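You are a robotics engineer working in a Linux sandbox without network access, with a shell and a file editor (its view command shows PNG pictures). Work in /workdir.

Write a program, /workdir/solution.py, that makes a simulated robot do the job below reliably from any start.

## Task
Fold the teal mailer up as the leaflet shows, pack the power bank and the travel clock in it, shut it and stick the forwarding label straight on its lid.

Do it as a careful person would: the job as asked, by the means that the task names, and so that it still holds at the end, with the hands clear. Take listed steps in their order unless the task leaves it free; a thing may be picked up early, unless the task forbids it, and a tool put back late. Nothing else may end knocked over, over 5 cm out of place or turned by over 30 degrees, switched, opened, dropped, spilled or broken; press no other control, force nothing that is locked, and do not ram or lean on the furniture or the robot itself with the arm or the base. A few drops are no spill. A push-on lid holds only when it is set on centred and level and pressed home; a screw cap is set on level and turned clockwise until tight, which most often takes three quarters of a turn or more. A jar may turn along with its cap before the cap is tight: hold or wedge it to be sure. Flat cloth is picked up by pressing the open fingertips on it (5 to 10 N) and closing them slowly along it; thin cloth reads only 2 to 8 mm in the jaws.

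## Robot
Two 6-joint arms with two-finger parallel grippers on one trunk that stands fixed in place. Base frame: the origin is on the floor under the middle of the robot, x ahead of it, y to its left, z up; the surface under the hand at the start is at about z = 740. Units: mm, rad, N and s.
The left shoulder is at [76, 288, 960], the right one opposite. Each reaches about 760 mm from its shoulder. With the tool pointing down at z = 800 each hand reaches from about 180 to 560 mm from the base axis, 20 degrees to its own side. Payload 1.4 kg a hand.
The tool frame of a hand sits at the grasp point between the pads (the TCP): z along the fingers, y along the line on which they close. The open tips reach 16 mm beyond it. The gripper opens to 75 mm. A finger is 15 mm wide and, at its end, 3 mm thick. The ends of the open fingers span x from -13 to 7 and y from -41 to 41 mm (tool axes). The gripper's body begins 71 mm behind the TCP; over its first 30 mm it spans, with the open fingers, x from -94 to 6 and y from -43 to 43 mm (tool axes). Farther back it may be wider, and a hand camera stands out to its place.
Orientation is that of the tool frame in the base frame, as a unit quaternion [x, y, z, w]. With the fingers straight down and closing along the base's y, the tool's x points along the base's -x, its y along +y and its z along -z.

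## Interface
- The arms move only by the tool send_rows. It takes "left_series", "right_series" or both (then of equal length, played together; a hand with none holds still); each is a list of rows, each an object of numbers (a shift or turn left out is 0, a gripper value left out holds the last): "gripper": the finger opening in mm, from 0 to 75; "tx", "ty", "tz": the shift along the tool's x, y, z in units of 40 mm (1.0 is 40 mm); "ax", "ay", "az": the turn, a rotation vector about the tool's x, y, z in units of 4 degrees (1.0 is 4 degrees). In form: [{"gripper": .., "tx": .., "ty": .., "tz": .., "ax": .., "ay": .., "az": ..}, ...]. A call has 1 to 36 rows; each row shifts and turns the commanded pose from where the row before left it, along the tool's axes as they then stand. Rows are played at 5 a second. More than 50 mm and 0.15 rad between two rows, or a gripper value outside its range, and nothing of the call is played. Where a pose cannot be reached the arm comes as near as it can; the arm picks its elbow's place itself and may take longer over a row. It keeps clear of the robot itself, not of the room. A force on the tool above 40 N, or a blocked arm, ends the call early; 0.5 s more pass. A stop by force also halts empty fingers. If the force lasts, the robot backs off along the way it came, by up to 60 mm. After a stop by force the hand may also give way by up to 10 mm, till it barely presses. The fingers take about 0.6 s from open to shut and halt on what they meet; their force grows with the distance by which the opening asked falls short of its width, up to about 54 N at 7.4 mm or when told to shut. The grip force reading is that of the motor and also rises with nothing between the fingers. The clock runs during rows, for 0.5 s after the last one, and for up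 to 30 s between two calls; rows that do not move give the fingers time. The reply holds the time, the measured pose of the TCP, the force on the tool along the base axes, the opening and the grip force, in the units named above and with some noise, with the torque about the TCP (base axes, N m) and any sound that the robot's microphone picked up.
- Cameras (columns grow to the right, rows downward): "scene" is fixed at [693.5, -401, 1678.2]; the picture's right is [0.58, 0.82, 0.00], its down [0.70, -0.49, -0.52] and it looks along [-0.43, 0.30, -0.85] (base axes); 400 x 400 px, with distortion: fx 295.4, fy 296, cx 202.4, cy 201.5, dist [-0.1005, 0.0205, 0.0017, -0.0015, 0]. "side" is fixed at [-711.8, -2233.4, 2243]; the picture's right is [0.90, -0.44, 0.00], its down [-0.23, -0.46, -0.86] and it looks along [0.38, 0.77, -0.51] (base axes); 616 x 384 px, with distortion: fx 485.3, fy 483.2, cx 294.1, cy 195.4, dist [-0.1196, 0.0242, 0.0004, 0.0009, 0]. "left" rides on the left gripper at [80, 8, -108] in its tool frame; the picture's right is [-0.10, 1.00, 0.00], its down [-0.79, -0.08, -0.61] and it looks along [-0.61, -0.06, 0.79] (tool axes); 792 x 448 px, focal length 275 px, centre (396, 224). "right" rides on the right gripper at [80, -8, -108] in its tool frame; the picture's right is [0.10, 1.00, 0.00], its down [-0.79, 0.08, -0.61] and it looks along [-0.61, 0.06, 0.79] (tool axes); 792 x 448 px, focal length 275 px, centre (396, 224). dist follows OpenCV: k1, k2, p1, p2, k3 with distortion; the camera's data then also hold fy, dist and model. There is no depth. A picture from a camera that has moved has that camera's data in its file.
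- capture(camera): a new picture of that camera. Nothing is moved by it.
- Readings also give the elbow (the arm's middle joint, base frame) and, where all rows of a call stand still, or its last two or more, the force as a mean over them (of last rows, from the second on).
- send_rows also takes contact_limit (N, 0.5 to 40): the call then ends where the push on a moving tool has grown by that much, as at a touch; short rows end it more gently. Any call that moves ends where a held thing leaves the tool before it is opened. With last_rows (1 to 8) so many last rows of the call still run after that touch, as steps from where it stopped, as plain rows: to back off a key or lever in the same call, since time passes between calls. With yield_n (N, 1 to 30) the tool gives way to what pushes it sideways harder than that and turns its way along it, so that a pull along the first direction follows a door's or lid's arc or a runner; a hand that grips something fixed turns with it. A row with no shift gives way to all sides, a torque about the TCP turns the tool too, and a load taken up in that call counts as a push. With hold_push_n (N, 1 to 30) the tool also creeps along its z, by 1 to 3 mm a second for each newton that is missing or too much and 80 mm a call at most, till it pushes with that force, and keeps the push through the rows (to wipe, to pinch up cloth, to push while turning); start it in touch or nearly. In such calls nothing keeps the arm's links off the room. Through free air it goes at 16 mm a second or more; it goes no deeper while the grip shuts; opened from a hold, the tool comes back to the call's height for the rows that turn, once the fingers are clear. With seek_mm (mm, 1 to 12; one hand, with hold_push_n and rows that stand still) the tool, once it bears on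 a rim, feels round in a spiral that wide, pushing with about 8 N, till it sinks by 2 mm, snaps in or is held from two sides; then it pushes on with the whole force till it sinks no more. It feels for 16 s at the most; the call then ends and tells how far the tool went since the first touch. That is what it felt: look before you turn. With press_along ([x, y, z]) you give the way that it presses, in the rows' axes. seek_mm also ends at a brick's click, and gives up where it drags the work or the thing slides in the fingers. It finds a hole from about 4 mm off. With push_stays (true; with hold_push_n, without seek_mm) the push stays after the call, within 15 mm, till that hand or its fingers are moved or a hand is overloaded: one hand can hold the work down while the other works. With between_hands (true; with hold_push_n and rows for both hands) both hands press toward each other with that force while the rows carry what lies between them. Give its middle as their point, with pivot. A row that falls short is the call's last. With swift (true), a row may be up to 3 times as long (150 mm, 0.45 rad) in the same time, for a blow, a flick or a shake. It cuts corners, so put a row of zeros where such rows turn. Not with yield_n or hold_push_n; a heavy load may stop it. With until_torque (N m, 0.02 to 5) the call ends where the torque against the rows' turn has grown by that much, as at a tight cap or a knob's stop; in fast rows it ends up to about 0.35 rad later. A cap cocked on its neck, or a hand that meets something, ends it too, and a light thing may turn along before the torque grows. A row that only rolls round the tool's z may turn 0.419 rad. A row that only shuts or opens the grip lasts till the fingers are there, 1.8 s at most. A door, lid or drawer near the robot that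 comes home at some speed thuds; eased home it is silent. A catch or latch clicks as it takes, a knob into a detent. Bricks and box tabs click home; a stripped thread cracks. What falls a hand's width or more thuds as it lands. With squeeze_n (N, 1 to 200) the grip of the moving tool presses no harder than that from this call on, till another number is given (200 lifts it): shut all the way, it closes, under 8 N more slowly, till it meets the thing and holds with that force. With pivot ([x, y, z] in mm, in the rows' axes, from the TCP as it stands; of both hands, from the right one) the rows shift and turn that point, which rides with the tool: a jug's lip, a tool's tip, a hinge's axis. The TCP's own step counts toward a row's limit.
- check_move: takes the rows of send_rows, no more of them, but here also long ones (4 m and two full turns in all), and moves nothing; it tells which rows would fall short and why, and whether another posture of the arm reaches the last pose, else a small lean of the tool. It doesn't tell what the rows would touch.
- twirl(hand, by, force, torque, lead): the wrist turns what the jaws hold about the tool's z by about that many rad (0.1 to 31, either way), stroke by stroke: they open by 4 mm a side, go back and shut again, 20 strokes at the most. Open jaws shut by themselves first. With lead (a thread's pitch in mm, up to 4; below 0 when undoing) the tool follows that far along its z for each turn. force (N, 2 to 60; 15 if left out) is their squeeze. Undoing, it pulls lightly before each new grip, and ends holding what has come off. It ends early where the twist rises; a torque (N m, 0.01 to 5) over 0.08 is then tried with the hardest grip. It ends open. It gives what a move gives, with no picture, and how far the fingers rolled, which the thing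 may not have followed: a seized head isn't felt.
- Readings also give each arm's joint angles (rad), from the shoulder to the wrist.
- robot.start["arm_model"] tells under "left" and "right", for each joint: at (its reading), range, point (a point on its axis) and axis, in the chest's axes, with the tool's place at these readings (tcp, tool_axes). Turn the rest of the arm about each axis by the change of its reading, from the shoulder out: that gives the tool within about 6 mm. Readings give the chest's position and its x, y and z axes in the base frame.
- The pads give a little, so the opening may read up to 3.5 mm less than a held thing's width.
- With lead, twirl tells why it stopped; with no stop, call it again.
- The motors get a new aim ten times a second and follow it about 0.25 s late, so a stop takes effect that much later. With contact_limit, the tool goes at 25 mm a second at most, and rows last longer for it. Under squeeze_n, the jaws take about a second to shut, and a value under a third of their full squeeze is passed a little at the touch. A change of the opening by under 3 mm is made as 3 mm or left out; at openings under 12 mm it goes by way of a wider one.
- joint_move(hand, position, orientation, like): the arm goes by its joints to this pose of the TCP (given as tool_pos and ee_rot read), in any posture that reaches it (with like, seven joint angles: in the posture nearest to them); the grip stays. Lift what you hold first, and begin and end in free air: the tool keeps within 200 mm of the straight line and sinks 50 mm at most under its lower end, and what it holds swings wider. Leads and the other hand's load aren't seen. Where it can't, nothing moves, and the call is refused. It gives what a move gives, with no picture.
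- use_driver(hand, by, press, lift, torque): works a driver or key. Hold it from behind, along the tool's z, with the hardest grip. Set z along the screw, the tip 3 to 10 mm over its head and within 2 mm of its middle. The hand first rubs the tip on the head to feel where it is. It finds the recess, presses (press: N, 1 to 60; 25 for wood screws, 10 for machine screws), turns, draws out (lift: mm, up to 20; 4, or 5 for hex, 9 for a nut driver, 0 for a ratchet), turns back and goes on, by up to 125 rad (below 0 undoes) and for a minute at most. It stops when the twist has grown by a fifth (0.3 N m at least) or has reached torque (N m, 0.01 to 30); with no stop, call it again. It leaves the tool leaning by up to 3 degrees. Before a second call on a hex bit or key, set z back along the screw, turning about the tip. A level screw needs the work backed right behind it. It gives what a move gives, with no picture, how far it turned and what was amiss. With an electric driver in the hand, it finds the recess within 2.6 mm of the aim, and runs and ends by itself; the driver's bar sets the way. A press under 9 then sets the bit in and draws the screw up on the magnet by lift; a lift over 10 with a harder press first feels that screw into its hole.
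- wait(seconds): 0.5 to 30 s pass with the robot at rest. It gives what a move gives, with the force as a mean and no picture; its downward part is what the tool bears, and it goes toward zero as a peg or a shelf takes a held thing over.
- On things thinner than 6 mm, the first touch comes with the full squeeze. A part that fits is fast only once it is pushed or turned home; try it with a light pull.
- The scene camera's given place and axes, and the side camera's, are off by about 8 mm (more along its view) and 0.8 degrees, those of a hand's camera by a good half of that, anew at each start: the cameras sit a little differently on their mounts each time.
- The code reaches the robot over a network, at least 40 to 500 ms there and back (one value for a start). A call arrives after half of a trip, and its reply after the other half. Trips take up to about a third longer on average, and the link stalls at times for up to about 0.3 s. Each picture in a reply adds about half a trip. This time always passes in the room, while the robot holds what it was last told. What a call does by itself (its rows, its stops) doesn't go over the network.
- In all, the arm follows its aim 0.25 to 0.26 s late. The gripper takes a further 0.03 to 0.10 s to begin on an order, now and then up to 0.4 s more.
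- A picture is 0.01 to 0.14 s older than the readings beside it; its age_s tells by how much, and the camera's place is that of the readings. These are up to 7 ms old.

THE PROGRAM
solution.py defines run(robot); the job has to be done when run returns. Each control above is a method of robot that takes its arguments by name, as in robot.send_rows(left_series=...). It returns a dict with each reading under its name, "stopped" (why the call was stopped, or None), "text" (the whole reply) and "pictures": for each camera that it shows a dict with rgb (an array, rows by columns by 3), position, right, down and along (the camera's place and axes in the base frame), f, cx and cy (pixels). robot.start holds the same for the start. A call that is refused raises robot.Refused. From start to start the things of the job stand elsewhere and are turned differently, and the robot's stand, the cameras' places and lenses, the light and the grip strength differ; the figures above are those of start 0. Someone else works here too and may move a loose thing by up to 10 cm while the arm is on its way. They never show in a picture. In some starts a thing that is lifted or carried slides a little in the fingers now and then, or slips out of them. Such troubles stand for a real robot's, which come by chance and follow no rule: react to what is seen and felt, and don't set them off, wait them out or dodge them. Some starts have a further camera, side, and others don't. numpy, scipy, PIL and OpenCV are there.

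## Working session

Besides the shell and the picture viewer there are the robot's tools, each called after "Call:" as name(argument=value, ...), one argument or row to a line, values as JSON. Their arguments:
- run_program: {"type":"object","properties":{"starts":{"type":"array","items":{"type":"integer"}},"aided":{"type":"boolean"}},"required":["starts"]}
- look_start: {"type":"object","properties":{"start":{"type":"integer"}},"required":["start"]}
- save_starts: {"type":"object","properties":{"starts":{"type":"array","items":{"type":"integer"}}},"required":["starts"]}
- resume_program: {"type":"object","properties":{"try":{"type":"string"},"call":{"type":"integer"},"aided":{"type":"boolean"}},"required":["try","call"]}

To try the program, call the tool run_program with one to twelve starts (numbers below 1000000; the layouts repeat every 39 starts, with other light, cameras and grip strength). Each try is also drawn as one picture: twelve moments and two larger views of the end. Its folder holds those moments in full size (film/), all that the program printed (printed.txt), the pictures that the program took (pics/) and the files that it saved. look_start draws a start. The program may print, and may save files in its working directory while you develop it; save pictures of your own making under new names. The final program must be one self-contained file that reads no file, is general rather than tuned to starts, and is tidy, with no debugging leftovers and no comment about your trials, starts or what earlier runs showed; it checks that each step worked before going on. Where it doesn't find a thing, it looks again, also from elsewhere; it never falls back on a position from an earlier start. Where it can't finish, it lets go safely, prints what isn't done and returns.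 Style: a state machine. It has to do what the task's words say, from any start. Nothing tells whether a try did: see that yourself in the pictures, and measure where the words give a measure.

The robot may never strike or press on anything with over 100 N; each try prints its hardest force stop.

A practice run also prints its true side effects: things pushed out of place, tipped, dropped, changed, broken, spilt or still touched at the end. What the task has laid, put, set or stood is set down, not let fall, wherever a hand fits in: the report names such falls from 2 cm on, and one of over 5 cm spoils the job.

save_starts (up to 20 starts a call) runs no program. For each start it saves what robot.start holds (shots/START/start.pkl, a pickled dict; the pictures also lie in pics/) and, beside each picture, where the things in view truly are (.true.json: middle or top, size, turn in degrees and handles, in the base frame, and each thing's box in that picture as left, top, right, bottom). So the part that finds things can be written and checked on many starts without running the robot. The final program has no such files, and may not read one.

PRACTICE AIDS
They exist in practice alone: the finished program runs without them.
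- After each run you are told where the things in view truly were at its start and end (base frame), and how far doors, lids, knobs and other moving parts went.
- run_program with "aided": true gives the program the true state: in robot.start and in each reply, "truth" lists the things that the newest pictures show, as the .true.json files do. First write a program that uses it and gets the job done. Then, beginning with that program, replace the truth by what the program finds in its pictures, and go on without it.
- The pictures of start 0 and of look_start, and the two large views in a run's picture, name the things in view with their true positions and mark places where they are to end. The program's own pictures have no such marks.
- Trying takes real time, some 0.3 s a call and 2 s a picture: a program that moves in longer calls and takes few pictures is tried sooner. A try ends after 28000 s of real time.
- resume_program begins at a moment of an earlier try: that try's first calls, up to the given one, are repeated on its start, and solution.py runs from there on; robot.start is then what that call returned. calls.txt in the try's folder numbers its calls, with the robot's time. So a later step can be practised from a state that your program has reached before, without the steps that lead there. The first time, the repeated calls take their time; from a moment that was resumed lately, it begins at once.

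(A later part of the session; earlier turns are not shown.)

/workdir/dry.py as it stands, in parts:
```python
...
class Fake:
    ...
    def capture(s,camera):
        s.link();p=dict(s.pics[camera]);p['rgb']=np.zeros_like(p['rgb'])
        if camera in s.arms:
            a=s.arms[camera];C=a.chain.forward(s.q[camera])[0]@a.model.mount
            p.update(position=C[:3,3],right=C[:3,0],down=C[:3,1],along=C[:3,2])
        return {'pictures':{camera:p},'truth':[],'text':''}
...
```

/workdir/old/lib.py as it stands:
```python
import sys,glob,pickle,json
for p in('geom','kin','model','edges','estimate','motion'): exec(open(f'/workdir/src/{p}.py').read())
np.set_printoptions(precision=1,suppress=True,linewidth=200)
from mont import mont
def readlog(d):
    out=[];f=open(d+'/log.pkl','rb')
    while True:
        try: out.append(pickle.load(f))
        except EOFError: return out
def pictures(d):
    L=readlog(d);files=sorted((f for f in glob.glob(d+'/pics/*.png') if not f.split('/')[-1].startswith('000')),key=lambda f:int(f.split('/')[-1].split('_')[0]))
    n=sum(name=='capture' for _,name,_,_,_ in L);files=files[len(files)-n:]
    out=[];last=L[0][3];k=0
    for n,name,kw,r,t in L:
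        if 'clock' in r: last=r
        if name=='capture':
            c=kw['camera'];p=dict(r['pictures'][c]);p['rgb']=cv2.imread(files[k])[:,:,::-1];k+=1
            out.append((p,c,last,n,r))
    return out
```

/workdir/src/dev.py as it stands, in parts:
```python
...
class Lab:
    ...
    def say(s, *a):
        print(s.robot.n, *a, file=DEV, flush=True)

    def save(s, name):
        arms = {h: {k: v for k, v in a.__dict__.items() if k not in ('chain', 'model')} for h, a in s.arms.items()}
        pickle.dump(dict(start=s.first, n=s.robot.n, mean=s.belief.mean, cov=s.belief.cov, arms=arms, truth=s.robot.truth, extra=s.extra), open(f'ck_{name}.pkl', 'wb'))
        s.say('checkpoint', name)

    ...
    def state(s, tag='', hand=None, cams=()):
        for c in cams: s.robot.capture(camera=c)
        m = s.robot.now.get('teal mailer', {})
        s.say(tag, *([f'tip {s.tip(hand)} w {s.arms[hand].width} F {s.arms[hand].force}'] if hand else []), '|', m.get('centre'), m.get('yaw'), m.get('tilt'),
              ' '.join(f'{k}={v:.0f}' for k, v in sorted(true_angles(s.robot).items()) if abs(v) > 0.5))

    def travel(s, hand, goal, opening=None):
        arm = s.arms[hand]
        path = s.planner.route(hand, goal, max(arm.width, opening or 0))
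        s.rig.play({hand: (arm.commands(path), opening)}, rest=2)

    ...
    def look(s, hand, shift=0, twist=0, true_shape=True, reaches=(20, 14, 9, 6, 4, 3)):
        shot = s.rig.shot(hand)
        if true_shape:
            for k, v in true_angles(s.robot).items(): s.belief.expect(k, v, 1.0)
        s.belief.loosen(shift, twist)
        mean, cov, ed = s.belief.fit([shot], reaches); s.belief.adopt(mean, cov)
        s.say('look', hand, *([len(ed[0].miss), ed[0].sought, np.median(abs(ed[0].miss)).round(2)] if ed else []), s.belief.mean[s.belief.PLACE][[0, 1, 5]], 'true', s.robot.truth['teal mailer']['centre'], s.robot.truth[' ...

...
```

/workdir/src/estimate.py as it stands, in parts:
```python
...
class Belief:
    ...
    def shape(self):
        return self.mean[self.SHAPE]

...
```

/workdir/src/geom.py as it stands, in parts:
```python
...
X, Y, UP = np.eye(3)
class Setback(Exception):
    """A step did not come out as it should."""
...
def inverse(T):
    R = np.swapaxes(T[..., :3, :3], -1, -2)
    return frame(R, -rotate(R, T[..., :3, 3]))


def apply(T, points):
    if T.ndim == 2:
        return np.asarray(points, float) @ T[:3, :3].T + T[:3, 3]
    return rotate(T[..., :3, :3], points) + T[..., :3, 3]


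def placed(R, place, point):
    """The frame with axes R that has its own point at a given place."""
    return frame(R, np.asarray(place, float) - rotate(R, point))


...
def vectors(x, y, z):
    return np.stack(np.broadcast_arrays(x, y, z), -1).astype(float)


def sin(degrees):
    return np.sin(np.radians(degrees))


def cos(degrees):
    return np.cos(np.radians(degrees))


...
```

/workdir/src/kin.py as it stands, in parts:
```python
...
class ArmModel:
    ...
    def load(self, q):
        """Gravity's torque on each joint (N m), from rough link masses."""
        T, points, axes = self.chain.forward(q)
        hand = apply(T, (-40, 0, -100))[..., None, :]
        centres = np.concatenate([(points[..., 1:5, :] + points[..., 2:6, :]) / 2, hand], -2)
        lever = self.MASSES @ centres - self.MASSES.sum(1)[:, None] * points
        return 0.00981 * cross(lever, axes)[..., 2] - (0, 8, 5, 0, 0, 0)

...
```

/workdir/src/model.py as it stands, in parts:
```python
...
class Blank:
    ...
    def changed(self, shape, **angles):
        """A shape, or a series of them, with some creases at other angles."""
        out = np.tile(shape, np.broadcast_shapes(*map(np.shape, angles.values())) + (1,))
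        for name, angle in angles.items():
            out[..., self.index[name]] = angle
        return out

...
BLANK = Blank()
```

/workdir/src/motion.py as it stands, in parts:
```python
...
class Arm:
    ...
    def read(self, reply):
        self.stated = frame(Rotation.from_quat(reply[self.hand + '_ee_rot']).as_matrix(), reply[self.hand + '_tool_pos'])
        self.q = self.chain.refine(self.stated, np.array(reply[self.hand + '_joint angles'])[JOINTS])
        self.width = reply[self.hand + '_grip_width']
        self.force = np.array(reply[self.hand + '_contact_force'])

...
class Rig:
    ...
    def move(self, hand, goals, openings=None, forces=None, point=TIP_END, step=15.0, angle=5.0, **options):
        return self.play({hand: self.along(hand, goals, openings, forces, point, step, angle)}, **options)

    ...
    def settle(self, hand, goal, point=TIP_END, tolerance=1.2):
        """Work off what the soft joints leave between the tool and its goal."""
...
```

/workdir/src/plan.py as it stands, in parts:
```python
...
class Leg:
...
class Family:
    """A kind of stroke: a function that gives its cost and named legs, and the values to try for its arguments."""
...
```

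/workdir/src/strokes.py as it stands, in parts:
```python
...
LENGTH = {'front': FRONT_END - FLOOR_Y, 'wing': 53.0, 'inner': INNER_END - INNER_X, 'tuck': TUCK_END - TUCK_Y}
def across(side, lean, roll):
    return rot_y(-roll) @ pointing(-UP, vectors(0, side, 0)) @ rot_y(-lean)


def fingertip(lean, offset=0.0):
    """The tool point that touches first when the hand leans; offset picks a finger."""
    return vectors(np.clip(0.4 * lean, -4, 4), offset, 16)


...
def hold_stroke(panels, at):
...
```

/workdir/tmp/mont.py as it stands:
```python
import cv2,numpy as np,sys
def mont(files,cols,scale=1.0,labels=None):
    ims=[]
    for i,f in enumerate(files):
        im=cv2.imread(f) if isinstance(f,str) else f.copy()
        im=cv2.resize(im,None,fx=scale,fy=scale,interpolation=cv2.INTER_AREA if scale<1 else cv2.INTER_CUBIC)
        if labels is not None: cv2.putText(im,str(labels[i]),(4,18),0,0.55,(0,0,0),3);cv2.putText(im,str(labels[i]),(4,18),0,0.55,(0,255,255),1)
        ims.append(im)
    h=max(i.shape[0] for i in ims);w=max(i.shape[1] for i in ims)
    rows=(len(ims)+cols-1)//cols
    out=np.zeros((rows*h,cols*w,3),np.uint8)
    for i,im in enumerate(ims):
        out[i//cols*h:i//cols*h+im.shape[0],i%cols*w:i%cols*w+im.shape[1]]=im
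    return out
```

```bash
cd /workdir && cat src/plan.py src/strokes.py src/dev.py exp.py dry.py pics.py last.sh build.sh
```

```text
# ---------------------------------------------------------------- choosing strokes and routes

class Leg:
    """Part of a stroke: tool poses in the box frame, with the opening, push and mailer's shape at each."""

    def __init__(self, poses, opening, shape, point=TIP_END, touches=(), press=0.0, way=-UP):
        self.poses, self.point = poses, np.reshape(point, (-1, 3))[0]
        count = poses.shape[-3]
        self.openings, self.shape = np.broadcast_to(opening, count), shape
        self.touches = np.isin(BLANK.names, touches)
        self.forces = np.broadcast_to(press, count)[:, None] * way


class Family:
    """A kind of stroke: a function that gives its cost and named legs, and the values to try for its arguments."""

    def __init__(self, build, **values):
        self.build, self.names = build, list(values)
        self.rows = np.array(list(itertools.product(*values.values())), float)

    def poses(self, shape):
        cost, legs = self.build(shape, **{name: self.rows[:, [i]] for i, name in enumerate(self.names)})
        poses = [np.broadcast_to(leg.poses, (len(self.rows),) + leg.poses.shape[-3:]) for leg in legs.values()]
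        return np.broadcast_to(cost, (len(self.rows), 1))[:, 0], np.concatenate(poses, 1)


class Stroke:
    """One member of a family, for one hand."""

    def __init__(self, family, row, hand, shape):
        self.family, self.hand = family, hand
        self.values = dict(zip(family.names, family.rows[row, :, None]))
        self.margin, self.balls = 0.0, None
        self.reshape(shape)

    def reshape(self, shape):
        cost, self.legs = self.family.build(shape, **self.values)
        self.cost = float(np.sum(cost))

    @property
    def score(self):
        return min(self.margin, Planner.AMPLE) - self.cost


class Planner:
    """Knows what is in the way, and finds strokes and routes that keep clear of it."""
    AMPLE, BERTH, APART = 14.0, 28.0, 14.0

    def __init__(self, arms, belief):
        self.arms, self.belief = arms, belief
        self.blocks = {'stand': STAND}
        self.random = np.random.default_rng(0)

    def room_gaps(self, balls, ignore=()):
        gaps = balls[..., 2] - TABLE_Z
        for name, block in self.blocks.items():
            if name not in ignore:
                gaps = np.minimum(gaps, np.where(np.arange(len(Bulk.RADII)) < Bulk.LOWER, block.gaps(balls), np.inf))
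        return gaps - Bulk.RADII

    def rate(self, stroke, box, ignore=()):
        """The least room that a stroke has, to things (mm) or to the joints' limits (degrees)."""
        arm, margins, swept = self.arms[stroke.hand], [], []
        for leg in stroke.legs.values():
            q, spare = arm.model.solve(box @ leg.poses, exact=False)
            urged = q + arm.model.strain(q, leg.forces, leg.point)
            balls, commanded = (Bulk.centres(links, leg.openings) for links in (arm.model.links(q), arm.chain.forward(urged)))
            card = BLANK.gaps(box @ BLANK.frames(leg.shape), balls) - Bulk.RADII
            card[:, leg.touches, :Bulk.FINGERS] = np.inf
            gaps = np.minimum(card.min(1), self.room_gaps(balls, ignore)) + Bulk.AT_WORK
            margins += [spare.min(), arm.model.spare(urged).min() + 4, gaps.min(), self.body_gap(commanded).min(),
                        50 - np.degrees(np.abs(np.diff(q, axis=0)).max(initial=0))]
            swept.append([balls, commanded])
        stroke.margin, stroke.balls = min(margins), np.concatenate(swept, 1)

    @staticmethod
    def body_gap(commanded):
        """The room left before the robot would refuse a command as too near its own stand."""
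        return (STAND.gaps(commanded) - Bulk.RADII)[..., :Bulk.LOWER].min(-1) - 12

    def strokes(self, families, box, shape, hands=HANDS, count=1, limit=150, ignore=()):
        """The best strokes of some families, the best first."""
        promising = []
        for family in families:
            cost, poses = family.poses(shape)
            for hand in hands:
                spare = self.arms[hand].model.solve(box @ poses, exact=False)[1].min(1)
                bound = np.minimum(spare, self.AMPLE) - cost
                promising += [(bound[row], family, row, hand) for row in np.flatnonzero(spare > 0)]
        promising.sort(key=lambda entry: -entry[0])
        found = []
        for bound, family, row, hand in promising[:limit]:
            if len(found) >= count and found[count - 1].score >= bound:
                break
            stroke = Stroke(family, row, hand, shape)
            self.rate(stroke, box, ignore)
            if stroke.margin > 0:
                found = sorted(found + [stroke], key=lambda s: -s.score)
        return found[:count]

    def pair(self, works, holds, box, shape):
        """The best stroke for one hand together with a hold for the other, and their score."""
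        best = None, None, -np.inf
        for hand in HANDS:
            workers = self.strokes(works, box, shape, [hand], count=10)
            if not workers:
                continue
            shapes = np.concatenate([np.reshape(leg.shape, (-1, BLANK.count)) for leg in workers[0].legs.values()])
            panels = box @ BLANK.frames(shapes)
            for hold in self.strokes(holds, box, shape, [OTHER[hand]], count=60):
                pressed = hold.balls[:, -1]
                card = BLANK.gaps(panels, pressed[0]) - Bulk.RADII + Bulk.AT_WORK
                card[:, hold.legs['press'].touches, :Bulk.FINGERS] = np.inf
                for work in workers:
                    margin, cost = min(work.margin, hold.margin, card.min(), self.AMPLE), work.cost + hold.cost
                    if margin > 0 and margin - cost > best[2]:
                        margin = min(margin, min(map(np.min, map(Bulk.between, pressed, work.balls))) - self.APART)
                        if margin > 0 and margin - cost > best[2]:
                            best = work, hold, margin - cost
        return best

    def route(self, hand, goal, opening):
        """Joint angles by way of which the hand gets to a frame, clear of everything."""
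        arm, others = self.arms[hand], self.arms[OTHER[hand]].balls
        panels = self.belief.box() @ BLANK.frames(self.belief.shape)

        def gaps(q):
            balls, commanded = (Bulk.centres(links, opening) for links in (arm.model.links(q), arm.chain.forward(q)))
            card = BLANK.gaps(panels, balls).min(-2) - Bulk.RADII
            arms = np.minimum(Bulk.between(balls, others[0]), Bulk.between(commanded, others[1]))
            return np.minimum(np.min([card, self.room_gaps(balls), arms], (0, -1)), self.body_gap(commanded) + 12)

        def length(a, b):
            return np.linalg.norm((a - b) * (400, 400, 330, 230, 180, 110), axis=-1)
        ends = np.array([arm.q, arm.joint_path(goal)])
        end_gaps = gaps(ends)

        def clear(q):
            allowed = np.min([gap + 0.2 * length(q, end) for gap, end in zip(end_gaps, ends)], 0)
            return gaps(q) > np.minimum(self.BERTH, allowed) - 3
        backed = [frame(None, up * UP) @ T @ frame(None, -back * UP) for T in (arm.tool, goal)
                  for back, up in ((40, 0), (90, 0), (0, 40), (0, 90), (60, 60), (30, 150))]
        backed, spare = arm.model.solve(np.array(backed), exact=False)
        about = ends[0] + self.random.uniform(-0.2, 1.2, (90, 1)) * (ends[1] - ends[0])
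        about += self.random.normal((0, -0.25, 0, -0.1, 0, 0), (0.3, 0.3, 0.25, 0.4, 0.3, 0.4), (90, 6))
        nodes = np.r_[backed[spare > 0], np.clip(about, *(arm.chain.limits + (0.15, -0.15)).T)]
        nodes = np.r_[ends, nodes[clear(nodes)]]
        costs, checked = length(nodes[:, None], nodes) + 40, set()
        for _ in range(400):
            before = csgraph.dijkstra(csr_matrix(costs), indices=1, return_predecessors=True)[1]
            if before[0] < 0:
                break
            way = [0]
            while way[-1] != 1:
                way.append(before[way[-1]])
            for a, b in zip(way, way[1:]):
                if (a, b) not in checked and not clear(np.linspace(nodes[a], nodes[b], int(costs[a, b] / 14))).all():
                    costs[a, b] = costs[b, a] = 0
                    break
                checked.add((a, b))
            else:
                return self.paced(nodes[way], length)
        raise Setback(f'the {hand} hand has no free way')

    @staticmethod
    def paced(corners, length):
        """Rows along straight lines of joint angles, slow at the corners."""
        rows = []
        for a, b in zip(corners, corners[1:]):
            t = np.linspace(0, 1, int(length(a, b) / 32) + 3)[1:, None]
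            rows.append(a + (b - a) * (t - 0.7 * np.sin(2 * np.pi * t) / (2 * np.pi)))
        return np.concatenate(rows)


# ---------------------------------------------------------------- strokes
#
# Most strokes are laid out in a crease's frame: x out along the unfolded panel, y along the crease, z the way
# it folds. The fingers close across the crease. 'side' is the end of the crease that the camera faces, 'lean'
# tilts the hand toward its camera, 'roll' tilts it the way the panel folds.

LENGTH = {'front': FRONT_END - FLOOR_Y, 'wing': 53.0, 'inner': INNER_END - INNER_X, 'tuck': TUCK_END - TUCK_Y}


def across(side, lean, roll):
    return rot_y(-roll) @ pointing(-UP, vectors(0, side, 0)) @ rot_y(-lean)


def fingertip(lean, offset=0.0):
    """The tool point that touches first when the hand leans; offset picks a finger."""
    return vectors(np.clip(0.4 * lean, -4, 4), offset, 16)


def pinch_stroke(name, push=14, length=None, gap=6, inward=0.2):
    """One fingertip pins the card behind a crease, the other catches the flap's edge, and the hand rolls it up."""
    length = length or LENGTH[name.rstrip('RL')]
    inside = WIDE - length - gap

    def build(shape, side, lean, roll, along):
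        crease, start = BLANK.crease(name, shape), shape[BLANK.index[name]]
        touches = (name, BLANK.names[BLANK.parent[BLANK.index[name]]])

        def leg(rolls, heights, opening, angles, press=0.0, inward=0.0):
            point = fingertip(lean, -side * opening / 2)
            poses = crease @ placed(across(side, lean, rolls), vectors(-inside, along, heights), point)
            return Leg(poses, opening, BLANK.changed(shape, **{name: angles}), fingertip(lean, -side * 28), touches,
                       push * press, -UP - inward * crease[:3, 0])
        steps = np.array([0.5, 1, 1, 0.7, 0.4])
        return 0.05 * np.abs(lean - 10) + 0.25 * (55 - roll), {
            'near': leg(-2.4, np.array([55, 9]), WIDE, start),
            'press': leg(-2.4, np.array([5, 1, -2, -2, 0, 0, 0]), WIDE, start, np.array([0, 0, 0, 0, 0.3, 0.65, 1])),
            'shut': leg(-2.4, np.array([0]), length + inside, start, 1, inward),
            'roll': leg(roll * steps, 0, length + inside - 2, 45 * steps, 1, inward),
            'open': leg(0.4 * roll, np.array([0]), WIDE, 20, 0.7),
            'leave': leg(roll * np.array([0.4, 0.2]), np.array([25, 60]), WIDE, 20)}
    return build


def hold_stroke(panels, at):
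    """Both open fingertips press flat panels to the table."""
    def build(shape, x, y, facing, lean, opening=50.0):
        R = rot_z(facing) @ across(1, lean, 0)
        shape = BLANK.changed(shape, **dict.fromkeys(panels, 0.0))

        def leg(heights, press):
            poses = placed(R, vectors(at[0] + x, at[1] + y, heights), fingertip(lean))
            return Leg(poses, opening, shape, fingertip(lean), panels, press)
        return 0.04 * np.abs(lean - 10), {
            'near': leg(np.array([50, 12]), 0), 'press': leg(np.array([4, 0, 0, 0]), np.array([0, 4, 8, 10]))}
    return build


def bite_stroke(name, upright):
    """The fingers take a raised flap by its faces, from a slope over the table, and swing it upright."""
    length = LENGTH[name.rstrip('RL')]

    def build(shape, side, lean, along, slope):
        crease, start = BLANK.crease(name, shape), shape[BLANK.index[name]]
        R, opening = across(side, lean, slope - 90), 36.0
        depth = np.minimum(24, (length * sin(start) - 6.5) / sin(slope))
        aside = opening / 2 - np.clip((start - 10) / 4, 2, 16)
        u = length * cos(start) - depth * cos(slope) - aside * sin(slope)
        z = length * sin(start) - depth * sin(slope) + aside * cos(slope)
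        way = np.array([60, depth.max() + 12])
        outside = (u + way * cos(slope), z + way * sin(slope)) if start > 30 else (u + 26, z + np.array([40, 0]))
        slide = length * (cos(start) - cos(slope))

        def held(angles):
            place = vectors(slide + (length - depth) * cos(angles), along, (length - depth) * sin(angles))
            return crease @ placed(across(side, lean, angles - 90), place, TIP_END)
        steps = np.linspace(0.2, 1, 5)
        return 0.05 * np.abs(lean - 10) + 0.12 * np.abs(slope - max(start, 30)), {
            'near': Leg(crease @ placed(R, vectors(outside[0], along, outside[1]), TIP_END), opening, shape),
            'in': Leg(crease @ placed(R, vectors(u, along, z), TIP_END), opening, shape, touches=(name,)),
            'shut': Leg(held(slope), 0.0, shape, touches=(name,)),
            'swing': Leg(held(slope + (upright - slope) * steps), 0.0,
                         BLANK.changed(shape, **{name: start + (upright - start) * steps}), touches=(name,))}
    return build


def sweep_stroke(name):
    """Shut fingers push a standing flap over until it lies flat, and let it come back."""
    length, radius = LENGTH[name.rstrip('RL')], 42.0

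    def build(shape, side, lean, along, first, last):
        crease, start = BLANK.crease(name, shape), shape[BLANK.index[name]]

        def leg(u, z, done, angles, press=0.0):
            R = across(side, lean, first + (last - first) * done)
            poses = crease @ placed(R, vectors(u, along, z), fingertip(lean))
            return Leg(poses, 0.0, BLANK.changed(shape, **{name: angles}), fingertip(lean), (name,), press)
        outside, low = length * cos(start) + 24, max(8, radius * sin(start - 10))
        over, back = np.linspace(start, 171, 9), np.linspace(155, 65, 5)
        return 0.05 * np.abs(lean - 10) + 0.06 * np.abs(first + 30) + 0.03 * np.abs(last), {
            'near': leg(outside, low + np.array([60, 0]), 0, start),
            'over': leg(radius * cos(over), radius * sin(over), np.linspace(0, 1, 9), over, np.clip(over - 145, 0, 25) / 4),
            'back': leg(radius * cos(back), radius * sin(back), np.linspace(0.9, 0.3, 5), back + 5),
            'leave': leg(36, np.array([50, 90]), 0.3, 88)}
    return build


import pickle, time, sys, os, warnings
warnings.filterwarnings('ignore', category=RuntimeWarning)
np.set_printoptions(precision=1, suppress=True, linewidth=200)
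DEV = open('dev.txt', 'w')

class Log:
    def __init__(s, robot):
        s.robot = robot; s.start = robot.start; s.Refused = robot.Refused; s.n = 0; s.truth = {}
        s.f = open('log.pkl', 'wb'); s.dump('start', {}, robot.start)
    def dump(s, name, kw, r):
        r = dict(r); r['pictures'] = {c: {k: v for k, v in p.items() if k != 'rgb'} for c, p in r.get('pictures', {}).items()}
        s.now = {t['name']: t for t in r.get('truth', [])}; s.truth.update(s.now)
        pickle.dump((s.n, name, kw, r, time.time()), s.f); s.f.flush()
        for l in r.get('text', '').split('\n'):
            if 'short' in l or 'stopped' in l or 'sound' in l or 'hear' in l or 'click' in l: print('   !!', s.n, l, file=DEV, flush=True)
    def __getattr__(s, name):
        def call(**kw):
            s.n += 1
            r = getattr(s.robot, name)(**kw); s.dump(name, kw, r); return r
        return call

SHORT = {'teal mailer ' + k: v for k, v in {'front wall': 'front', 'back wall': 'back', 'lid': 'lid', 'tuck flap': 'tuck', **{f'{a} {b}': c + d for a, d in (('left', 'L'), ('right', 'R')) for b, c in (('front ear', 'front_ear'), ('back ear', 'back_ear'), ('lid wing', 'wing'), ('outer wall', 'outer'), ('wall top', 'top'), ('inner wall', 'inner'))}}.items()}
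def true_angles(log): return {SHORT[n]: t['now'] for n, t in log.now.items() if n in SHORT}
HOME = {'left': [230, 330, 960], 'right': [230, -330, 960]}


class Lab:
    def __init__(s, robot, resume=None):
        s.robot = Log(robot)
        st = pickle.load(open(resume, 'rb')) if resume else None
        if st: s.robot.start = st['start']; s.robot.n = st['n']
        s.first = {k: v for k, v in s.robot.start.items() if k != 'pictures'}
        s.rig = Rig(s.robot); s.arms = s.rig.arms
        s.belief = Belief({h: s.arms[h].model for h in HANDS}); s.planner = Planner(s.arms, s.belief); s.extra = {}
        if st:
            s.belief.adopt(st['mean'], st['cov']); s.robot.truth.update(st['truth']); s.extra = st.get('extra', {})
            for h in HANDS: s.arms[h].__dict__.update(st['arms'][h])
        s.place_things()

    def place_things(s):
        for n in ('power bank', 'travel clock', 'forwarding label'):
            t = s.robot.truth.get(n)
            if t and n == 'forwarding label': s.planner.blocks['feeder'] = Block(frame(rot_z(t['yaw'] + 90), t['centre']) @ frame(None, (20, 0, -37)), (75, 62, 39))
            elif t: s.planner.blocks[n] = Block(frame(rot_z(t['yaw']), t['centre']), np.array(t['size']) / 2)

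    def say(s, *a):
        print(s.robot.n, *a, file=DEV, flush=True)

    def save(s, name):
        arms = {h: {k: v for k, v in a.__dict__.items() if k not in ('chain', 'model')} for h, a in s.arms.items()}
        pickle.dump(dict(start=s.first, n=s.robot.n, mean=s.belief.mean, cov=s.belief.cov, arms=arms, truth=s.robot.truth, extra=s.extra), open(f'ck_{name}.pkl', 'wb'))
        s.say('checkpoint', name)

    def tip(s, hand, point=TIP_END):
        return apply(inverse(s.belief.box()) @ s.arms[hand].tool, point)

    def state(s, tag='', hand=None, cams=()):
        for c in cams: s.robot.capture(camera=c)
        m = s.robot.now.get('teal mailer', {})
        s.say(tag, *([f'tip {s.tip(hand)} w {s.arms[hand].width} F {s.arms[hand].force}'] if hand else []), '|', m.get('centre'), m.get('yaw'), m.get('tilt'),
              ' '.join(f'{k}={v:.0f}' for k, v in sorted(true_angles(s.robot).items()) if abs(v) > 0.5))

    def travel(s, hand, goal, opening=None):
        arm = s.arms[hand]
        path = s.planner.route(hand, goal, max(arm.width, opening or 0))
        s.rig.play({hand: (arm.commands(path), opening)}, rest=2)

    def home(s, *hands):
        for h in hands or HANDS: s.travel(h, frame(DOWN, HOME[h]), WIDE)

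    def leg(s, stroke, name, part=slice(None), openings=None, **kw):
        leg, box = stroke.legs[name], s.belief.box()
        return s.rig.move(stroke.hand, box @ leg.poses[part], leg.openings[part] if openings is None else openings, leg.forces[part], leg.point, **kw)

    def look(s, hand, shift=0, twist=0, true_shape=True, reaches=(20, 14, 9, 6, 4, 3)):
        shot = s.rig.shot(hand)
        if true_shape:
            for k, v in true_angles(s.robot).items(): s.belief.expect(k, v, 1.0)
        s.belief.loosen(shift, twist)
        mean, cov, ed = s.belief.fit([shot], reaches); s.belief.adopt(mean, cov)
        s.say('look', hand, *([len(ed[0].miss), ed[0].sought, np.median(abs(ed[0].miss)).round(2)] if ed else []), s.belief.mean[s.belief.PLACE][[0, 1, 5]], 'true', s.robot.truth['teal mailer']['centre'], s.robot.truth['teal mailer']['yaw'])

    def true_shape(s, cam='scene'):
        s.robot.capture(camera=cam)
        for k, v in true_angles(s.robot).items(): s.belief.expect(k, v, 1.0)

    def calibrate(s, count=6):
        m = s.robot.truth['teal mailer']; c = np.array(m['centre']); rng = np.random.default_rng(2)
        s.belief.put(c[0], c[1], m['yaw'], 15, 3)
        s.home()
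        shots = {h: [] for h in HANDS}
        for h in HANDS:
            arm, sg = s.arms[h], SIDE[h]
            while len(shots[h]) < count:
                p = c + [rng.uniform(-130, 100), sg*rng.uniform(-40, 200), 0]; p[2] = rng.uniform(800, 900)
                R = rot_z(-sg*rng.uniform(-40, 110)) @ rot_y(rng.uniform(-30, 25)) @ rot_x(rng.uniform(-35, 35)) @ DOWN
                cam = p + R @ [80, 0, -108]; v = R @ unit([-.45, 0, .89])
                hit = cam + v*(740-cam[2])/v[2]
                if v[2] > -0.4 or np.linalg.norm(hit-c) > 130 or p[0] < 280 or (p[2] < 860 and p[1] > 170): continue
                if arm.model.solve(frame(R, p))[1] < 8: continue
                s.travel(h, frame(R, p), WIDE); s.rig.grip(h, WIDE); shots[h].append(s.rig.shot(h))
            s.home(h)
            s.say(h, 'tips', s.belief.see_fingertips(h, shots[h][0].view, fingertip_pixels([x.view for x in shots[h]])))
        for i in range(count):
            for h in HANDS:
                mean, cov, ed = s.belief.fit([shots[h][i]], (30, 20, 14, 9, 6, 4, 3) if i < 3 else (9, 6, 4, 3)); s.belief.adopt(mean, cov)
        s.say('calibrated', s.belief.mean[s.belief.PLACE])

    def choose(s, *families, **kw):
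        t = time.time(); found = s.planner.strokes(families, s.belief.box(), s.belief.shape, **kw)
        if not found: raise Setback('no stroke')
        s.say('chose', found[0].hand, {k: round(float(v[0])) for k, v in found[0].values.items()}, 'margin', round(found[0].margin), f'{time.time() - t:.1f}s')
        return found[0]


def run(robot):
    import traceback
    try: trial(robot)
    except Exception: print(''.join(l for l in traceback.format_exc().splitlines(True) if not l.strip().startswith(('~', '^')))[-900:], file=DEV, flush=True)


def pinch(L, name, roll, leans, alongs, push=14, squeeze=8, length=None):
        st = L.choose(Family(pinch_stroke(name, push, length), side=(1, -1), lean=leans, roll=[roll], along=alongs)); h = st.hand; arm = L.arms[h]
        side = st.values['side'][0]; lean = st.values['lean'][0]; K = BLANK.crease(name, L.belief.shape)
        def tips(): return ' '.join(str(apply(inverse(L.belief.box() @ K) @ arm.tool, fingertip(lean, s * side * arm.width / 2))) for s in (-1, 1))
        def state(tag): L.state(f'{tag} {tips()} w {arm.width} F {arm.force}')
        near = st.legs['near']; L.travel(h, L.belief.box() @ near.poses[0], WIDE); L.look(h, 1, .3)
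        L.leg(st, 'near', part=slice(1, 2), rest=2); L.rig.settle(h, L.belief.box() @ near.poses[1], near.point)
        L.leg(st, 'press', rest=2)
        L.leg(st, 'shut', openings=0, squeeze_n=squeeze, rest=3); state('shut')
        try:
            L.leg(st, 'roll', openings=0, angle=7); state('roll')
            L.leg(st, 'open', rest=2)
        except Setback: L.rig.grip(h, WIDE)
        L.leg(st, 'leave'); L.look(h, 2, .5); state('done')

def trial(robot):
    L = Lab(robot, '/workdir/runs/025_start17/ck_cal.pkl')
    for roll in (18, 32, 42): pinch(L, 'front', roll, (0, 10, 20), (-55, -30))
    L.save('pinched')
    for roll in (25, 40): pinch(L, 'wingR', roll, (0, 10, 20, 30), (-185, 185))
    for roll in (25, 40): pinch(L, 'innerL', roll, (0, 10, 20, 30, 40), (-10, 0, 10))
"""Kinematic dry run of solution.py: catches crashes and unreachable poses."""
import sys,os,pickle,runpy,numpy as np
os.makedirs('/workdir/tmp/dry',exist_ok=True);os.chdir('/workdir/tmp/dry')
S=runpy.run_path('/workdir/solution.py');G=S['run'].__globals__
Rotation=G['Rotation'];N=sys.argv[1] if len(sys.argv)>1 else '3'
class Fake:
    class Refused(Exception):pass
    def __init__(s):
        s.start=pickle.load(open(f'/workdir/shots/{N}/start.pkl','rb'));s.arms=None
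        import json
        s.start['truth']=json.load(open(f'/workdir/shots/{N}/pics/000_scene.true.json'))['things'];s.pics=s.start['pictures']
    def link(s):
        if s.arms is None:
            import gc
            rig=[o for o in gc.get_objects() if type(o).__name__=='Rig'][0]
            s.rig=rig;s.arms=rig.arms;s.q={h:a.q.copy() for h,a in s.arms.items()};s.w={h:a.width for h,a in s.arms.items()};s.clock=0
    def reply(s):
        r=dict(s.start);r['pictures']={};r['stopped']=None;r['text']='';r['clock']=s.clock;r['truth']=[]
        for h,a in s.arms.items():
            T=a.chain.forward(s.q[h])[0];r[h+'_tool_pos']=T[:3,3];r[h+'_ee_rot']=Rotation.from_matrix(T[:3,:3]).as_quat()
            r[h+'_joint angles']=np.insert(s.q[h],2,0);r[h+'_grip_width']=s.w[h]
        return r
    def send_rows(s,**kw):
        s.link()
        for h,a in s.arms.items():
            rows=kw.get(h+'_series')
            if not rows:continue
            assert len(rows)<=36
            for r in rows:
                assert 40*np.linalg.norm([r.get(k,0) for k in('tx','ty','tz')])<=50 and np.radians(4*np.linalg.norm([r.get(k,0) for k in('ax','ay','az')]))<=.15
                if 'gripper' in r: s.w[h]=max(r['gripper'],2)
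            s.q[h]=a.q_command-np.clip(a.q_command-s.q[h],-a.FRICTION,a.FRICTION);n=len(rows)
        s.clock+=.7+.2*n
        return s.reply()
    def wait(s,seconds): s.link();s.clock+=seconds;return s.reply()
    def check_move(s,**kw): return {'text':''}
    def capture(s,camera):
        s.link();p=dict(s.pics[camera]);p['rgb']=np.zeros_like(p['rgb'])
        if camera in s.arms:
            a=s.arms[camera];C=a.chain.forward(s.q[camera])[0]@a.model.mount
            p.update(position=C[:3,3],right=C[:3,0],down=C[:3,1],along=C[:3,2])
        return {'pictures':{camera:p},'truth':[],'text':''}
f=Fake()
try: S['run'](f);print('dry ok, clock',round(f.clock))
finally: os.system('grep -e chose -e pair -e Error -e Setback -e line dev.txt')
import sys,glob,cv2
sys.path.insert(0,'/workdir/tmp')
from mont import mont
import argparse
a=argparse.ArgumentParser();a.add_argument('-d',default='');a.add_argument('-c',default='');a.add_argument('-n',type=int,default=6);a.add_argument('-s',type=float,default=0.8);a.add_argument('-k',type=int,default=2);a.add_argument('-f',default='');a.add_argument('--crop',default='');a.add_argument('--film',action='store_true')
a=a.parse_args()
d=sorted(glob.glob('/workdir/runs/'+a.d+'*'))[-1]
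fs=sorted(glob.glob(d+('/film/*.png' if a.film else '/pics/*'+a.c+'*.png')),key=lambda f:(len(f.split('/')[-1].split('_')[0]),f))
if a.f: fs=[f for f in fs if f.split('/')[-1].split('_')[0].lstrip('0') in a.f.split(',')]
else: fs=fs[-a.n:]
ims=[cv2.imread(f) for f in fs]
if a.crop: x0,y0,x1,y1=map(int,a.crop.split(','));ims=[i[y0:y1,x0:x1] for i in ims]
cv2.imwrite('/workdir/tmp/a.png',mont(ims,a.k,a.s,[f.split('/')[-1][:-4] for f in fs]));print(d,[f.split('/')[-1] for f in fs])
#!/bin/bash
cd /workdir/runs; d=$(ls -d [0-9]* | tail -1); echo $d; cat $d/dev.txt | cut -c1-${1:-260} | tail -${2:-80}
#!/bin/bash
# usage: build.sh [extra parts in src/]; PARTS + dev + extras + exp.py
cd /workdir; for p in $(cat PARTS) dev "$@"; do cat src/$p.py; done > solution.py; cat exp.py >> solution.py
```

View /workdir/start0/pics/000_scene.png

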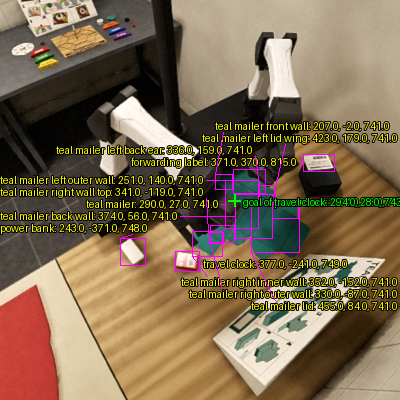

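```bash
cd /workdir && python3 - <<'E'
import json
t=json.load(open('shots/3/pics/000_scene.true.json'))
for x in t['things']:
    if 'mailer' in x['name'] and ('front wall' in x['name'] or x['name']=='teal mailer' or 'left inner' in x['name'] or x['name'].endswith('lid')): print(x)
print([k for k in t if k!='things'])
E
cat tmp/why.py tmp/lib.py; tail -5 runs/032_start17/dev.txt | cut -c1-250
```

```text
{'name': 'teal mailer', 'centre': [458.0, 48.0, 741.0], 'size': [176.0, 113.0, 3.0], 'yaw': -90.0, 'tilt': 0, 'foot_top_z': [740.0, 743.0], 'box': [153, 219, 221, 270]}
{'name': 'teal mailer front wall', 'centre': [371.0, 47.0, 741.0], 'moves': 'turns', 'axis': [-0.01, 1.0, 0.0], 'pivot': [402.0, 48.0, 741.0], 'now': 0.0, 'shut_open': [90.0, 0.0], 'box': [127, 216, 176, 261]}
{'name': 'teal mailer left inner wall', 'centre': [457.0, 237.0, 741.0], 'handles': [[456.0, 261.0, 741.0]], 'moves': 'turns', 'axis': [1.0, 0.01, 0.0], 'pivot': [457.0, 206.0, 741.0], 'now': 0.0, 'shut_open': [90.0, 0.0], 'box': [185, 194, 229, 210]}
['time_s']
from lib import *
d=sorted(glob.glob('/workdir/runs/'+(sys.argv[1] if len(sys.argv)>1 else '')+'*'))[-1];L=readlog(d)
st=pickle.load(open('/workdir/shots/3/start.pkl','rb'));A={h:Arm(h,st) for h in HANDS}
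def nm(i): return 'tip' if i%18<7 and i<36 else 'fin' if i<36 else 'palm' if i<48 else 'cyl' if i<53 else 'cam' if i<60 else 'wrist' if i<65 else 'arm'
for n,name,kw,r,t in L[-int(sys.argv[2]) if len(sys.argv)>2 else -2:]:
    if 'clock' not in r: continue
    print(n,name,[l for l in r['text'].split('\n') if 'short' in l or 'stop' in l or 'command' in l])
    for h in HANDS:
        a=A[h];a.read(r);a.resync();a.model.terms[:]=0;b=a.balls[0];g=(STAND.gaps(b)-Bulk.RADII)[:65]
        print(' ',h,'q',np.degrees(a.q),'tcp',a.stated[:3,3],'F',a.force,'stand',g.min().round(),nm(g.argmin()),b[g.argmin()])
        if h+'_series' in kw: print('   rows',[np.round([40*x[k] for k in('tx','ty','tz')]+[4*x[k] for k in('ax','ay','az')]).astype(int).tolist() for x in kw[h+'_series']][:12])
    print('  arms',Bulk.between(A['left'].balls[0],A['right'].balls[0]).min().round())
import sys,glob,pickle,json,os
PARTS=open('/workdir/PARTS').read().split()
for p in PARTS: exec(compile(open(f'/workdir/src/{p}.py').read(),p+'.py','exec'))
np.set_printoptions(precision=1,suppress=True,linewidth=200)
from mont import mont
def readlog(d):
    out=[];f=open(d+'/log.pkl','rb')
    while True:
        try: out.append(pickle.load(f))
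        except EOFError: return out
def pictures(d):
    L=readlog(d);files=sorted((f for f in glob.glob(d+'/pics/*.png') if not f.split('/')[-1].startswith('000')),key=lambda f:int(f.split('/')[-1].split('_')[0]))
    n=sum(name=='capture' for _,name,_,_,_ in L);files=files[len(files)-n:]
    out=[];last=L[0][3];k=0
    for n,name,kw,r,t in L:
        if 'clock' in r: last=r
        if name=='capture':
            c=kw['camera'];p=dict(r['pictures'][c]);p['rgb']=cv2.imread(files[k])[:,:,::-1];k+=1
            out.append((p,c,last,n,r))
    return out
    s.rig.play({hand: (arm.commands(path), opening)}, rest=2)
  File "solution.py", line 844, in play
    raise Setback(f"a move ended early: {reply['stopped'] or 'it fell short'}")
<run_path>.Setback: a move ended early: it fell short
```

```bash
cd /workdir && python3 - <<'E'
import json
t=json.load(open('shots/3/pics/000_scene.true.json'))
for x in t['things']:
    print({k:v for k,v in x.items() if k not in('box','axis','pivot','moves')})
E
cd tmp; python3 why.py 032 1 | cut -c1-400
```

```text
{'name': 'teal mailer', 'centre': [458.0, 48.0, 741.0], 'size': [176.0, 113.0, 3.0], 'yaw': -90.0, 'tilt': 0, 'foot_top_z': [740.0, 743.0]}
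{'name': 'power bank', 'centre': [457.0, -260.0, 748.0], 'size': [46.0, 88.0, 17.0], 'yaw': -92.0, 'tilt': 0, 'foot_top_z': [740.0, 757.0]}
{'name': 'teal mailer inside', 'top': [462.0, 48.0, 743.0], 'size': [132.0, 86.0], 'yaw': -90.0}
{'name': 'travel clock', 'centre': [588.0, -161.0, 749.0], 'size': [54.0, 72.0, 18.0], 'yaw': -71.0, 'tilt': 0, 'foot_top_z': [740.0, 758.0]}
{'name': 'forwarding label', 'centre': [588.0, 305.0, 815.0], 'size': [100.0, 70.0, 0.0], 'yaw': -66.0, 'tilt': 0, 'foot_top_z': [815.0, 816.0]}
{'name': 'teal mailer left front ear', 'centre': [371.0, 157.0, 741.0], 'handles': [[374.0, 177.0, 741.0]], 'now': -0.0, 'shut_open': [90.0, 0.0]}
{'name': 'teal mailer front wall', 'centre': [371.0, 47.0, 741.0], 'now': 0.0, 'shut_open': [90.0, 0.0]}
{'name': 'teal mailer left outer wall', 'centre': [457.0, 168.0, 741.0], 'now': -0.0, 'shut_open': [90.0, 0.0]}
{'name': 'teal mailer left wall top', 'centre': [457.0, 203.0, 741.0], 'now': -0.0, 'shut_open': [90.0, 0.0]}
{'name': 'teal mailer left inner wall', 'centre': [457.0, 237.0, 741.0], 'handles': [[456.0, 261.0, 741.0]], 'now': 0.0, 'shut_open': [90.0, 0.0]}
{'name': 'teal mailer right front ear', 'centre': [373.0, -63.0, 741.0], 'handles': [[377.0, -82.0, 741.0]], 'now': -0.0, 'shut_open': [90.0, 0.0]}
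{'name': 'teal mailer left back ear', 'centre': [544.0, 159.0, 741.0], 'handles': [[540.0, 178.0, 741.0]], 'now': 0.0, 'shut_open': [90.0, 0.0]}
{'name': 'teal mailer right outer wall', 'centre': [459.0, -72.0, 741.0], 'now': -0.0, 'shut_open': [90.0, 0.0]}
{'name': 'teal mailer back wall', 'centre': [546.0, 49.0, 741.0], 'now': -0.0, 'shut_open': [90.0, 0.0]}
{'name': 'teal mailer right wall top', 'centre': [460.0, -107.0, 741.0], 'now': -0.0, 'shut_open': [90.0, 0.0]}
{'name': 'teal mailer right back ear', 'centre': [546.0, -61.0, 741.0], 'handles': [[542.0, -81.0, 741.0]], 'now': -0.0, 'shut_open': [90.0, 0.0]}
77 send_rows ['left hand out of reach, approached as far as the arm can: row 21 (row 21: the arm would meet the other arm; short by 7.0 mm and 0.035 rad)']
  left q [36.  35.4 88.7 42.3 89.9 11.4] tcp [397.3  43.6 843.3] F [-4.5  3.8  0. ] stand 150.0 cam [301.2  93.5 941.1]
   rows [[-9, -9, 4, 1, 0, -1], [-14, -9, -4, 2, 0, -1], [-24, -14, -7, 4, 0, -2], [-32, -17, -9, 5, -1, -3], [-33, -16, -10, 5, -1, -3], [-26, -12, -8, 4, -1, -2], [-16, -7, -4, 2, -1, -1], [-8, -3, -2, 1, 0, 0], [10, -3, 2, -1, 1, 3], [9, -7, 3, 0, 1, 3], [13, -11, 4, 0, 1, 5], [18, -17, 6, 0, 1, 7]]
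  right q [ 40.   30.6 103.2  49.9  93.1 100.4] tcp [317.4 -39.6 818.2] F [ 2.8  2.  -1.3] stand 109.0 fin [275.1 -55.  874.4]
  arms -5.0
```

```bash
cd /workdir && cat >> src/strokes.py <<'E'


def edge_stroke(name, push=12, radius=42.0, top=171.0):
    """A finger's pad bears on a flat flap's edge, lifts it by friction, gets under it and pushes it over."""
    length = LENGTH[name.rstrip('RL')]

    def build(shape, side, lean, along, first=-6.0, middle=-20.0, last=-5.0, opening=44.0):
        crease, start = BLANK.crease(name, shape), shape[BLANK.index[name]]
        point = fingertip(lean, side * opening / 2)

        def leg(u, z, rolls, angles, press=0.0, way=-UP):
            poses = crease @ placed(across(side, lean, rolls), vectors(u, along, z), point)
            return Leg(poses, opening, BLANK.changed(shape, **{name: angles}), point, (name,), press, way)
        rising, over, back = np.linspace(8, 48, 6), np.linspace(62, top, 9), np.linspace(155, 65, 5)
        reach = np.maximum(radius, length - 0.6 * (over - 48))
        inward = -crease[:3, 0]
        return 0.05 * np.abs(lean - 10) + 0.05 * np.abs(middle + 20), {
            'near': leg(length + 6, np.array([55, 9]), first, start),
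            'plant': leg(length + 6, np.array([3, -1, -3, -3]), first, start, np.array([0, 0, 1, 3])),
            'bear': leg(length + np.array([3, 0, 0]), -2, first, start, push * np.array([0.4, 0.8, 1]), inward - 0.25 * UP),
            'lift': leg(length * cos(rising), length * sin(rising) - 1.4, first + (middle - first) * rising / 48, rising,
                        push * np.array([1, 1, 1, 0.8, 0.6, 0.4]), inward),
            'over': leg(reach * cos(over), reach * sin(over), np.linspace(0, 1, 9) * (last - middle) + middle, over,
                        np.clip(over - 145, 0, 25) / 4),
            'back': leg(radius * cos(back), radius * sin(back), np.linspace(0, 1, 5) * (middle - last) + last, back + 5),
            'leave': leg(22, np.array([50, 90]), middle, 88)}
    return build
E
python3 - <<'E'
import re
s=open('/workdir/src/dev.py').read()
s=s.replace("\n\ndef run(robot):","""
    def pair(s, works, holds):
        t = time.time(); w, h, score = s.planner.pair(works, holds, s.belief.box(), s.belief.shape)
        if w is None: raise Setback('no pair')
        s.say('pair', w.hand, {k: round(float(v[0])) for k, v in w.values.items()}, round(w.margin), 'hold', {k: round(float(v[0])) for k, v in h.values.items()}, round(h.margin), 'score', round(score), f'{time.time() - t:.1f}s')
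        return w, h

    def hold(s, st):
        near = st.legs['near']; s.travel(st.hand, s.belief.box() @ near.poses[0], near.openings[0])
        s.leg(st, 'near', part=slice(1, 2), rest=1); s.leg(st, 'press', rest=1)

    def unhold(s, st):
        leg, box = st.legs['press'], s.belief.box()
        s.rig.move(st.hand, box @ np.r_[leg.poses[::-1], st.legs['near'].poses[::-1]], None, np.r_[leg.forces[::-1], np.zeros((2, 3))], leg.point)

    def probe(s, tag, st, name):
        leg = next(iter(st.legs.values())); arm = s.arms[st.hand]; s.robot.capture(camera=st.hand)
        K = s.belief.box() @ BLANK.crease(name, s.belief.shape); p = apply(inverse(K) @ arm.tool, leg.point)
        s.state(f'{tag} tip {p} r {np.hypot(p[0], p[2]):.0f} a {np.degrees(np.arctan2(p[2], p[0])):.0f} w {arm.width} F {K[:3, :3].T @ arm.force}')


def run(robot):""")
open('/workdir/src/dev.py','w').write(s)
E
cat > exp.py <<'E'


def trial(robot):
    L = Lab(robot, '/workdir/runs/025_start17/ck_cal.pkl')
    w, h = L.pair([Family(edge_stroke('front'), side=(1, -1), lean=(0, 10, 20), along=(-45, 45), middle=(-20, -10))],
                  [Family(hold_stroke(('lid', 'back'), (0, 150)), x=(-40, 0, 40), y=(-30, 0, 30), facing=range(0, 360, 45), lean=(0, 15, 30))])
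    L.hold(h)
    near = w.legs['near']; L.travel(w.hand, L.belief.box() @ near.poses[0], near.openings[0]); L.look(w.hand, 2, .5)
    L.leg(w, 'near', part=slice(1, 2), rest=2); L.rig.settle(w.hand, L.belief.box() @ near.poses[1], near.point)
    L.extra['w'] = w.hand; L.save('near')
    L.leg(w, 'plant', rest=1); L.probe('plant', w, 'front')
    L.leg(w, 'bear', rest=1); L.probe('bear', w, 'front')
    for i in (0, 2, 4): L.leg(w, 'lift', part=slice(i, i + 2), step=6); L.probe('lift', w, 'front')
    for i in (0, 3, 6): L.leg(w, 'over', part=slice(i, i + 3), step=8); L.probe('over', w, 'front')
    L.leg(w, 'back', step=8); L.probe('back', w, 'front')
    L.leg(w, 'leave'); L.probe('left', w, 'front')
    L.save('front')
E
./build.sh && python3 dry.py 17
```

```text
29 pair left {'side': 1, 'lean': 10, 'along': -45, 'middle': -20} 15 hold {'x': -40, 'y': 30, 'facing': 0, 'lean': 15} 16 score 14 2.1s
dry ok, clock 39
```

Call:
resume_program(
  try="025_start17",
  call=29,
  aided=true,
)

```text
start 17: the program ran to its end; ended at 117 s after 27 calls; force stops 0; side effects: parcel lid is still touched; picture: runs/033_start17/film.png
truly, at the start (base frame, mm): teal mailer middle [340.0, 125.0, 741.0], turned -151.0 degrees; power bank middle [374.0, -309.0, 748.0], turned 52.0 degrees; teal mailer inside top [342.0, 121.0, 743.0], turned -151.0 degrees; travel clock middle [254.0, -141.0, 749.0], turned -82.0 degrees; forwarding label middle [368.0, 493.0, 815.0], turned -123.0 degrees; teal mailer right back ear middle [285.0, -4.0, 741.0], turned to 0.0 degrees (shut 90.0, open 0.0); teal mailer right lid wing middle [336.0, -77.0, 741.0], turned to 0.0 degrees (shut 90.0, open 0.0); teal mailer right wall top middle [204.0, 51.0,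 741.0], turned to -0.0 degrees (shut 90.0, open 0.0); teal mailer right outer wall middle [235.0, 67.0, 741.0], turned to -0.0 degrees (shut 90.0, open 0.0); teal mailer right inner wall middle [174.0, 34.0, 741.0], turned to -0.0 degrees (shut 90.0, open 0.0); teal mailer front wall middle [298.0, 202.0, 741.0], turned to 0.0 degrees (shut 90.0, open 0.0); teal mailer back wall middle [382.0, 47.0, 741.0], turned to -0.0 degrees (shut 90.0, open 0.0); teal mailer lid middle [424.0, -29.0, 741.0], turned to 0.0 degrees (shut 90.0, open 0.0); teal mailer left front ear middle [395.0, 253.0, 741.0], turned to -0.0 degrees (shut 90.0, open 0.0); teal mailer tuck flap middle [463.0, -101.0, 741.0], turned to 0.0 degrees (shut 90.0, open 0.0); teal mailer right front ear middle [202.0, 148.0, 741.0], turned to -0.0 degrees (shut 90.0, open 0.0)
truly, at the end (base frame, mm): teal mailer middle [341.0, 125.0, 742.0], turned -152.0 degrees; power bank middle [374.0, -309.0, 748.0], turned 52.0 degrees; teal mailer inside top [342.0, 122.0, 743.0], turned -152.0 degrees; travel clock middle [254.0, -141.0, 749.0], turned -82.0 degrees; forwarding label middle [368.0, 493.0, 815.0], turned -123.0 degrees; teal mailer lid middle [424.0, -28.0, 741.0], turned to 0.0 degrees (shut 90.0, open 0.0); teal mailer left lid wing middle [512.0, 19.0, 742.0], turned to 0.2 degrees (shut 90.0, open 0.0); teal mailer tuck flap middle [463.0, -101.0, 742.0], turned to 0.1 degrees (shut 90.0, open 0.0); teal mailer back wall middle [383.0, 48.0, 742.0], turned to -0.0 degrees (shut 90.0, open 0.0); teal mailer left back ear middle [479.0, 101.0, 742.0], turned to 0.1 degrees (shut 90.0, open 0.0); teal mailer front wall middle [299.0, 202.0, 742.0], turned to 0.0 degrees (shut 90.0, open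 0.0); teal mailer left front ear middle [396.0, 254.0, 742.0], turned to 0.0 degrees (shut 90.0, open 0.0); teal mailer right lid wing middle [336.0, -76.0, 742.0], turned to 0.0 degrees (shut 90.0, open 0.0); teal mailer left outer wall middle [446.0, 182.0, 742.0], turned to 0.0 degrees (shut 90.0, open 0.0); teal mailer left wall top middle [477.0, 199.0, 742.0], turned to -0.0 degrees (shut 90.0, open 0.0); teal mailer right back ear middle [285.0, -3.0, 742.0], turned to -0.0 degrees (shut 90.0, open 0.0)
truly, parts that move: teal mailer right back ear turns from 90 (shut) to 0 (open) degrees: 0 at the start, 0 to 0 on the way, -0 at the end; teal mailer right lid wing turns from 90 (shut) to 0 (open) degrees: 0 at the start, 0 to 0 on the way, 0 at the end; teal mailer right wall top turns from 90 (shut) to 0 (open) degrees: -0 at the start, -0 to -0 on the way, -0 at the end; teal mailer right outer wall turns from 90 (shut) to 0 (open) degrees: -0 at the start, -0 to -0 on the way, -0 at the end; teal mailer right inner wall turns from 90 (shut) to 0 (open) degrees: -0 at the start, -0 to -0 on the way, -0 at the end; teal mailer front wall turns from 90 (shut) to 0 (open) degrees: 0 at the start, -0.1 to 0 on the way, 0 at the end; teal mailer back wall turns from 90 (shut) to 0 (open) degrees: -0 at the start, -0 to -0 on the way, -0 at the end; teal mailer lid turns from 90 (shut) to 0 (open) degrees: 0 at the start, 0 to 0 on the way, 0 at the end
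```

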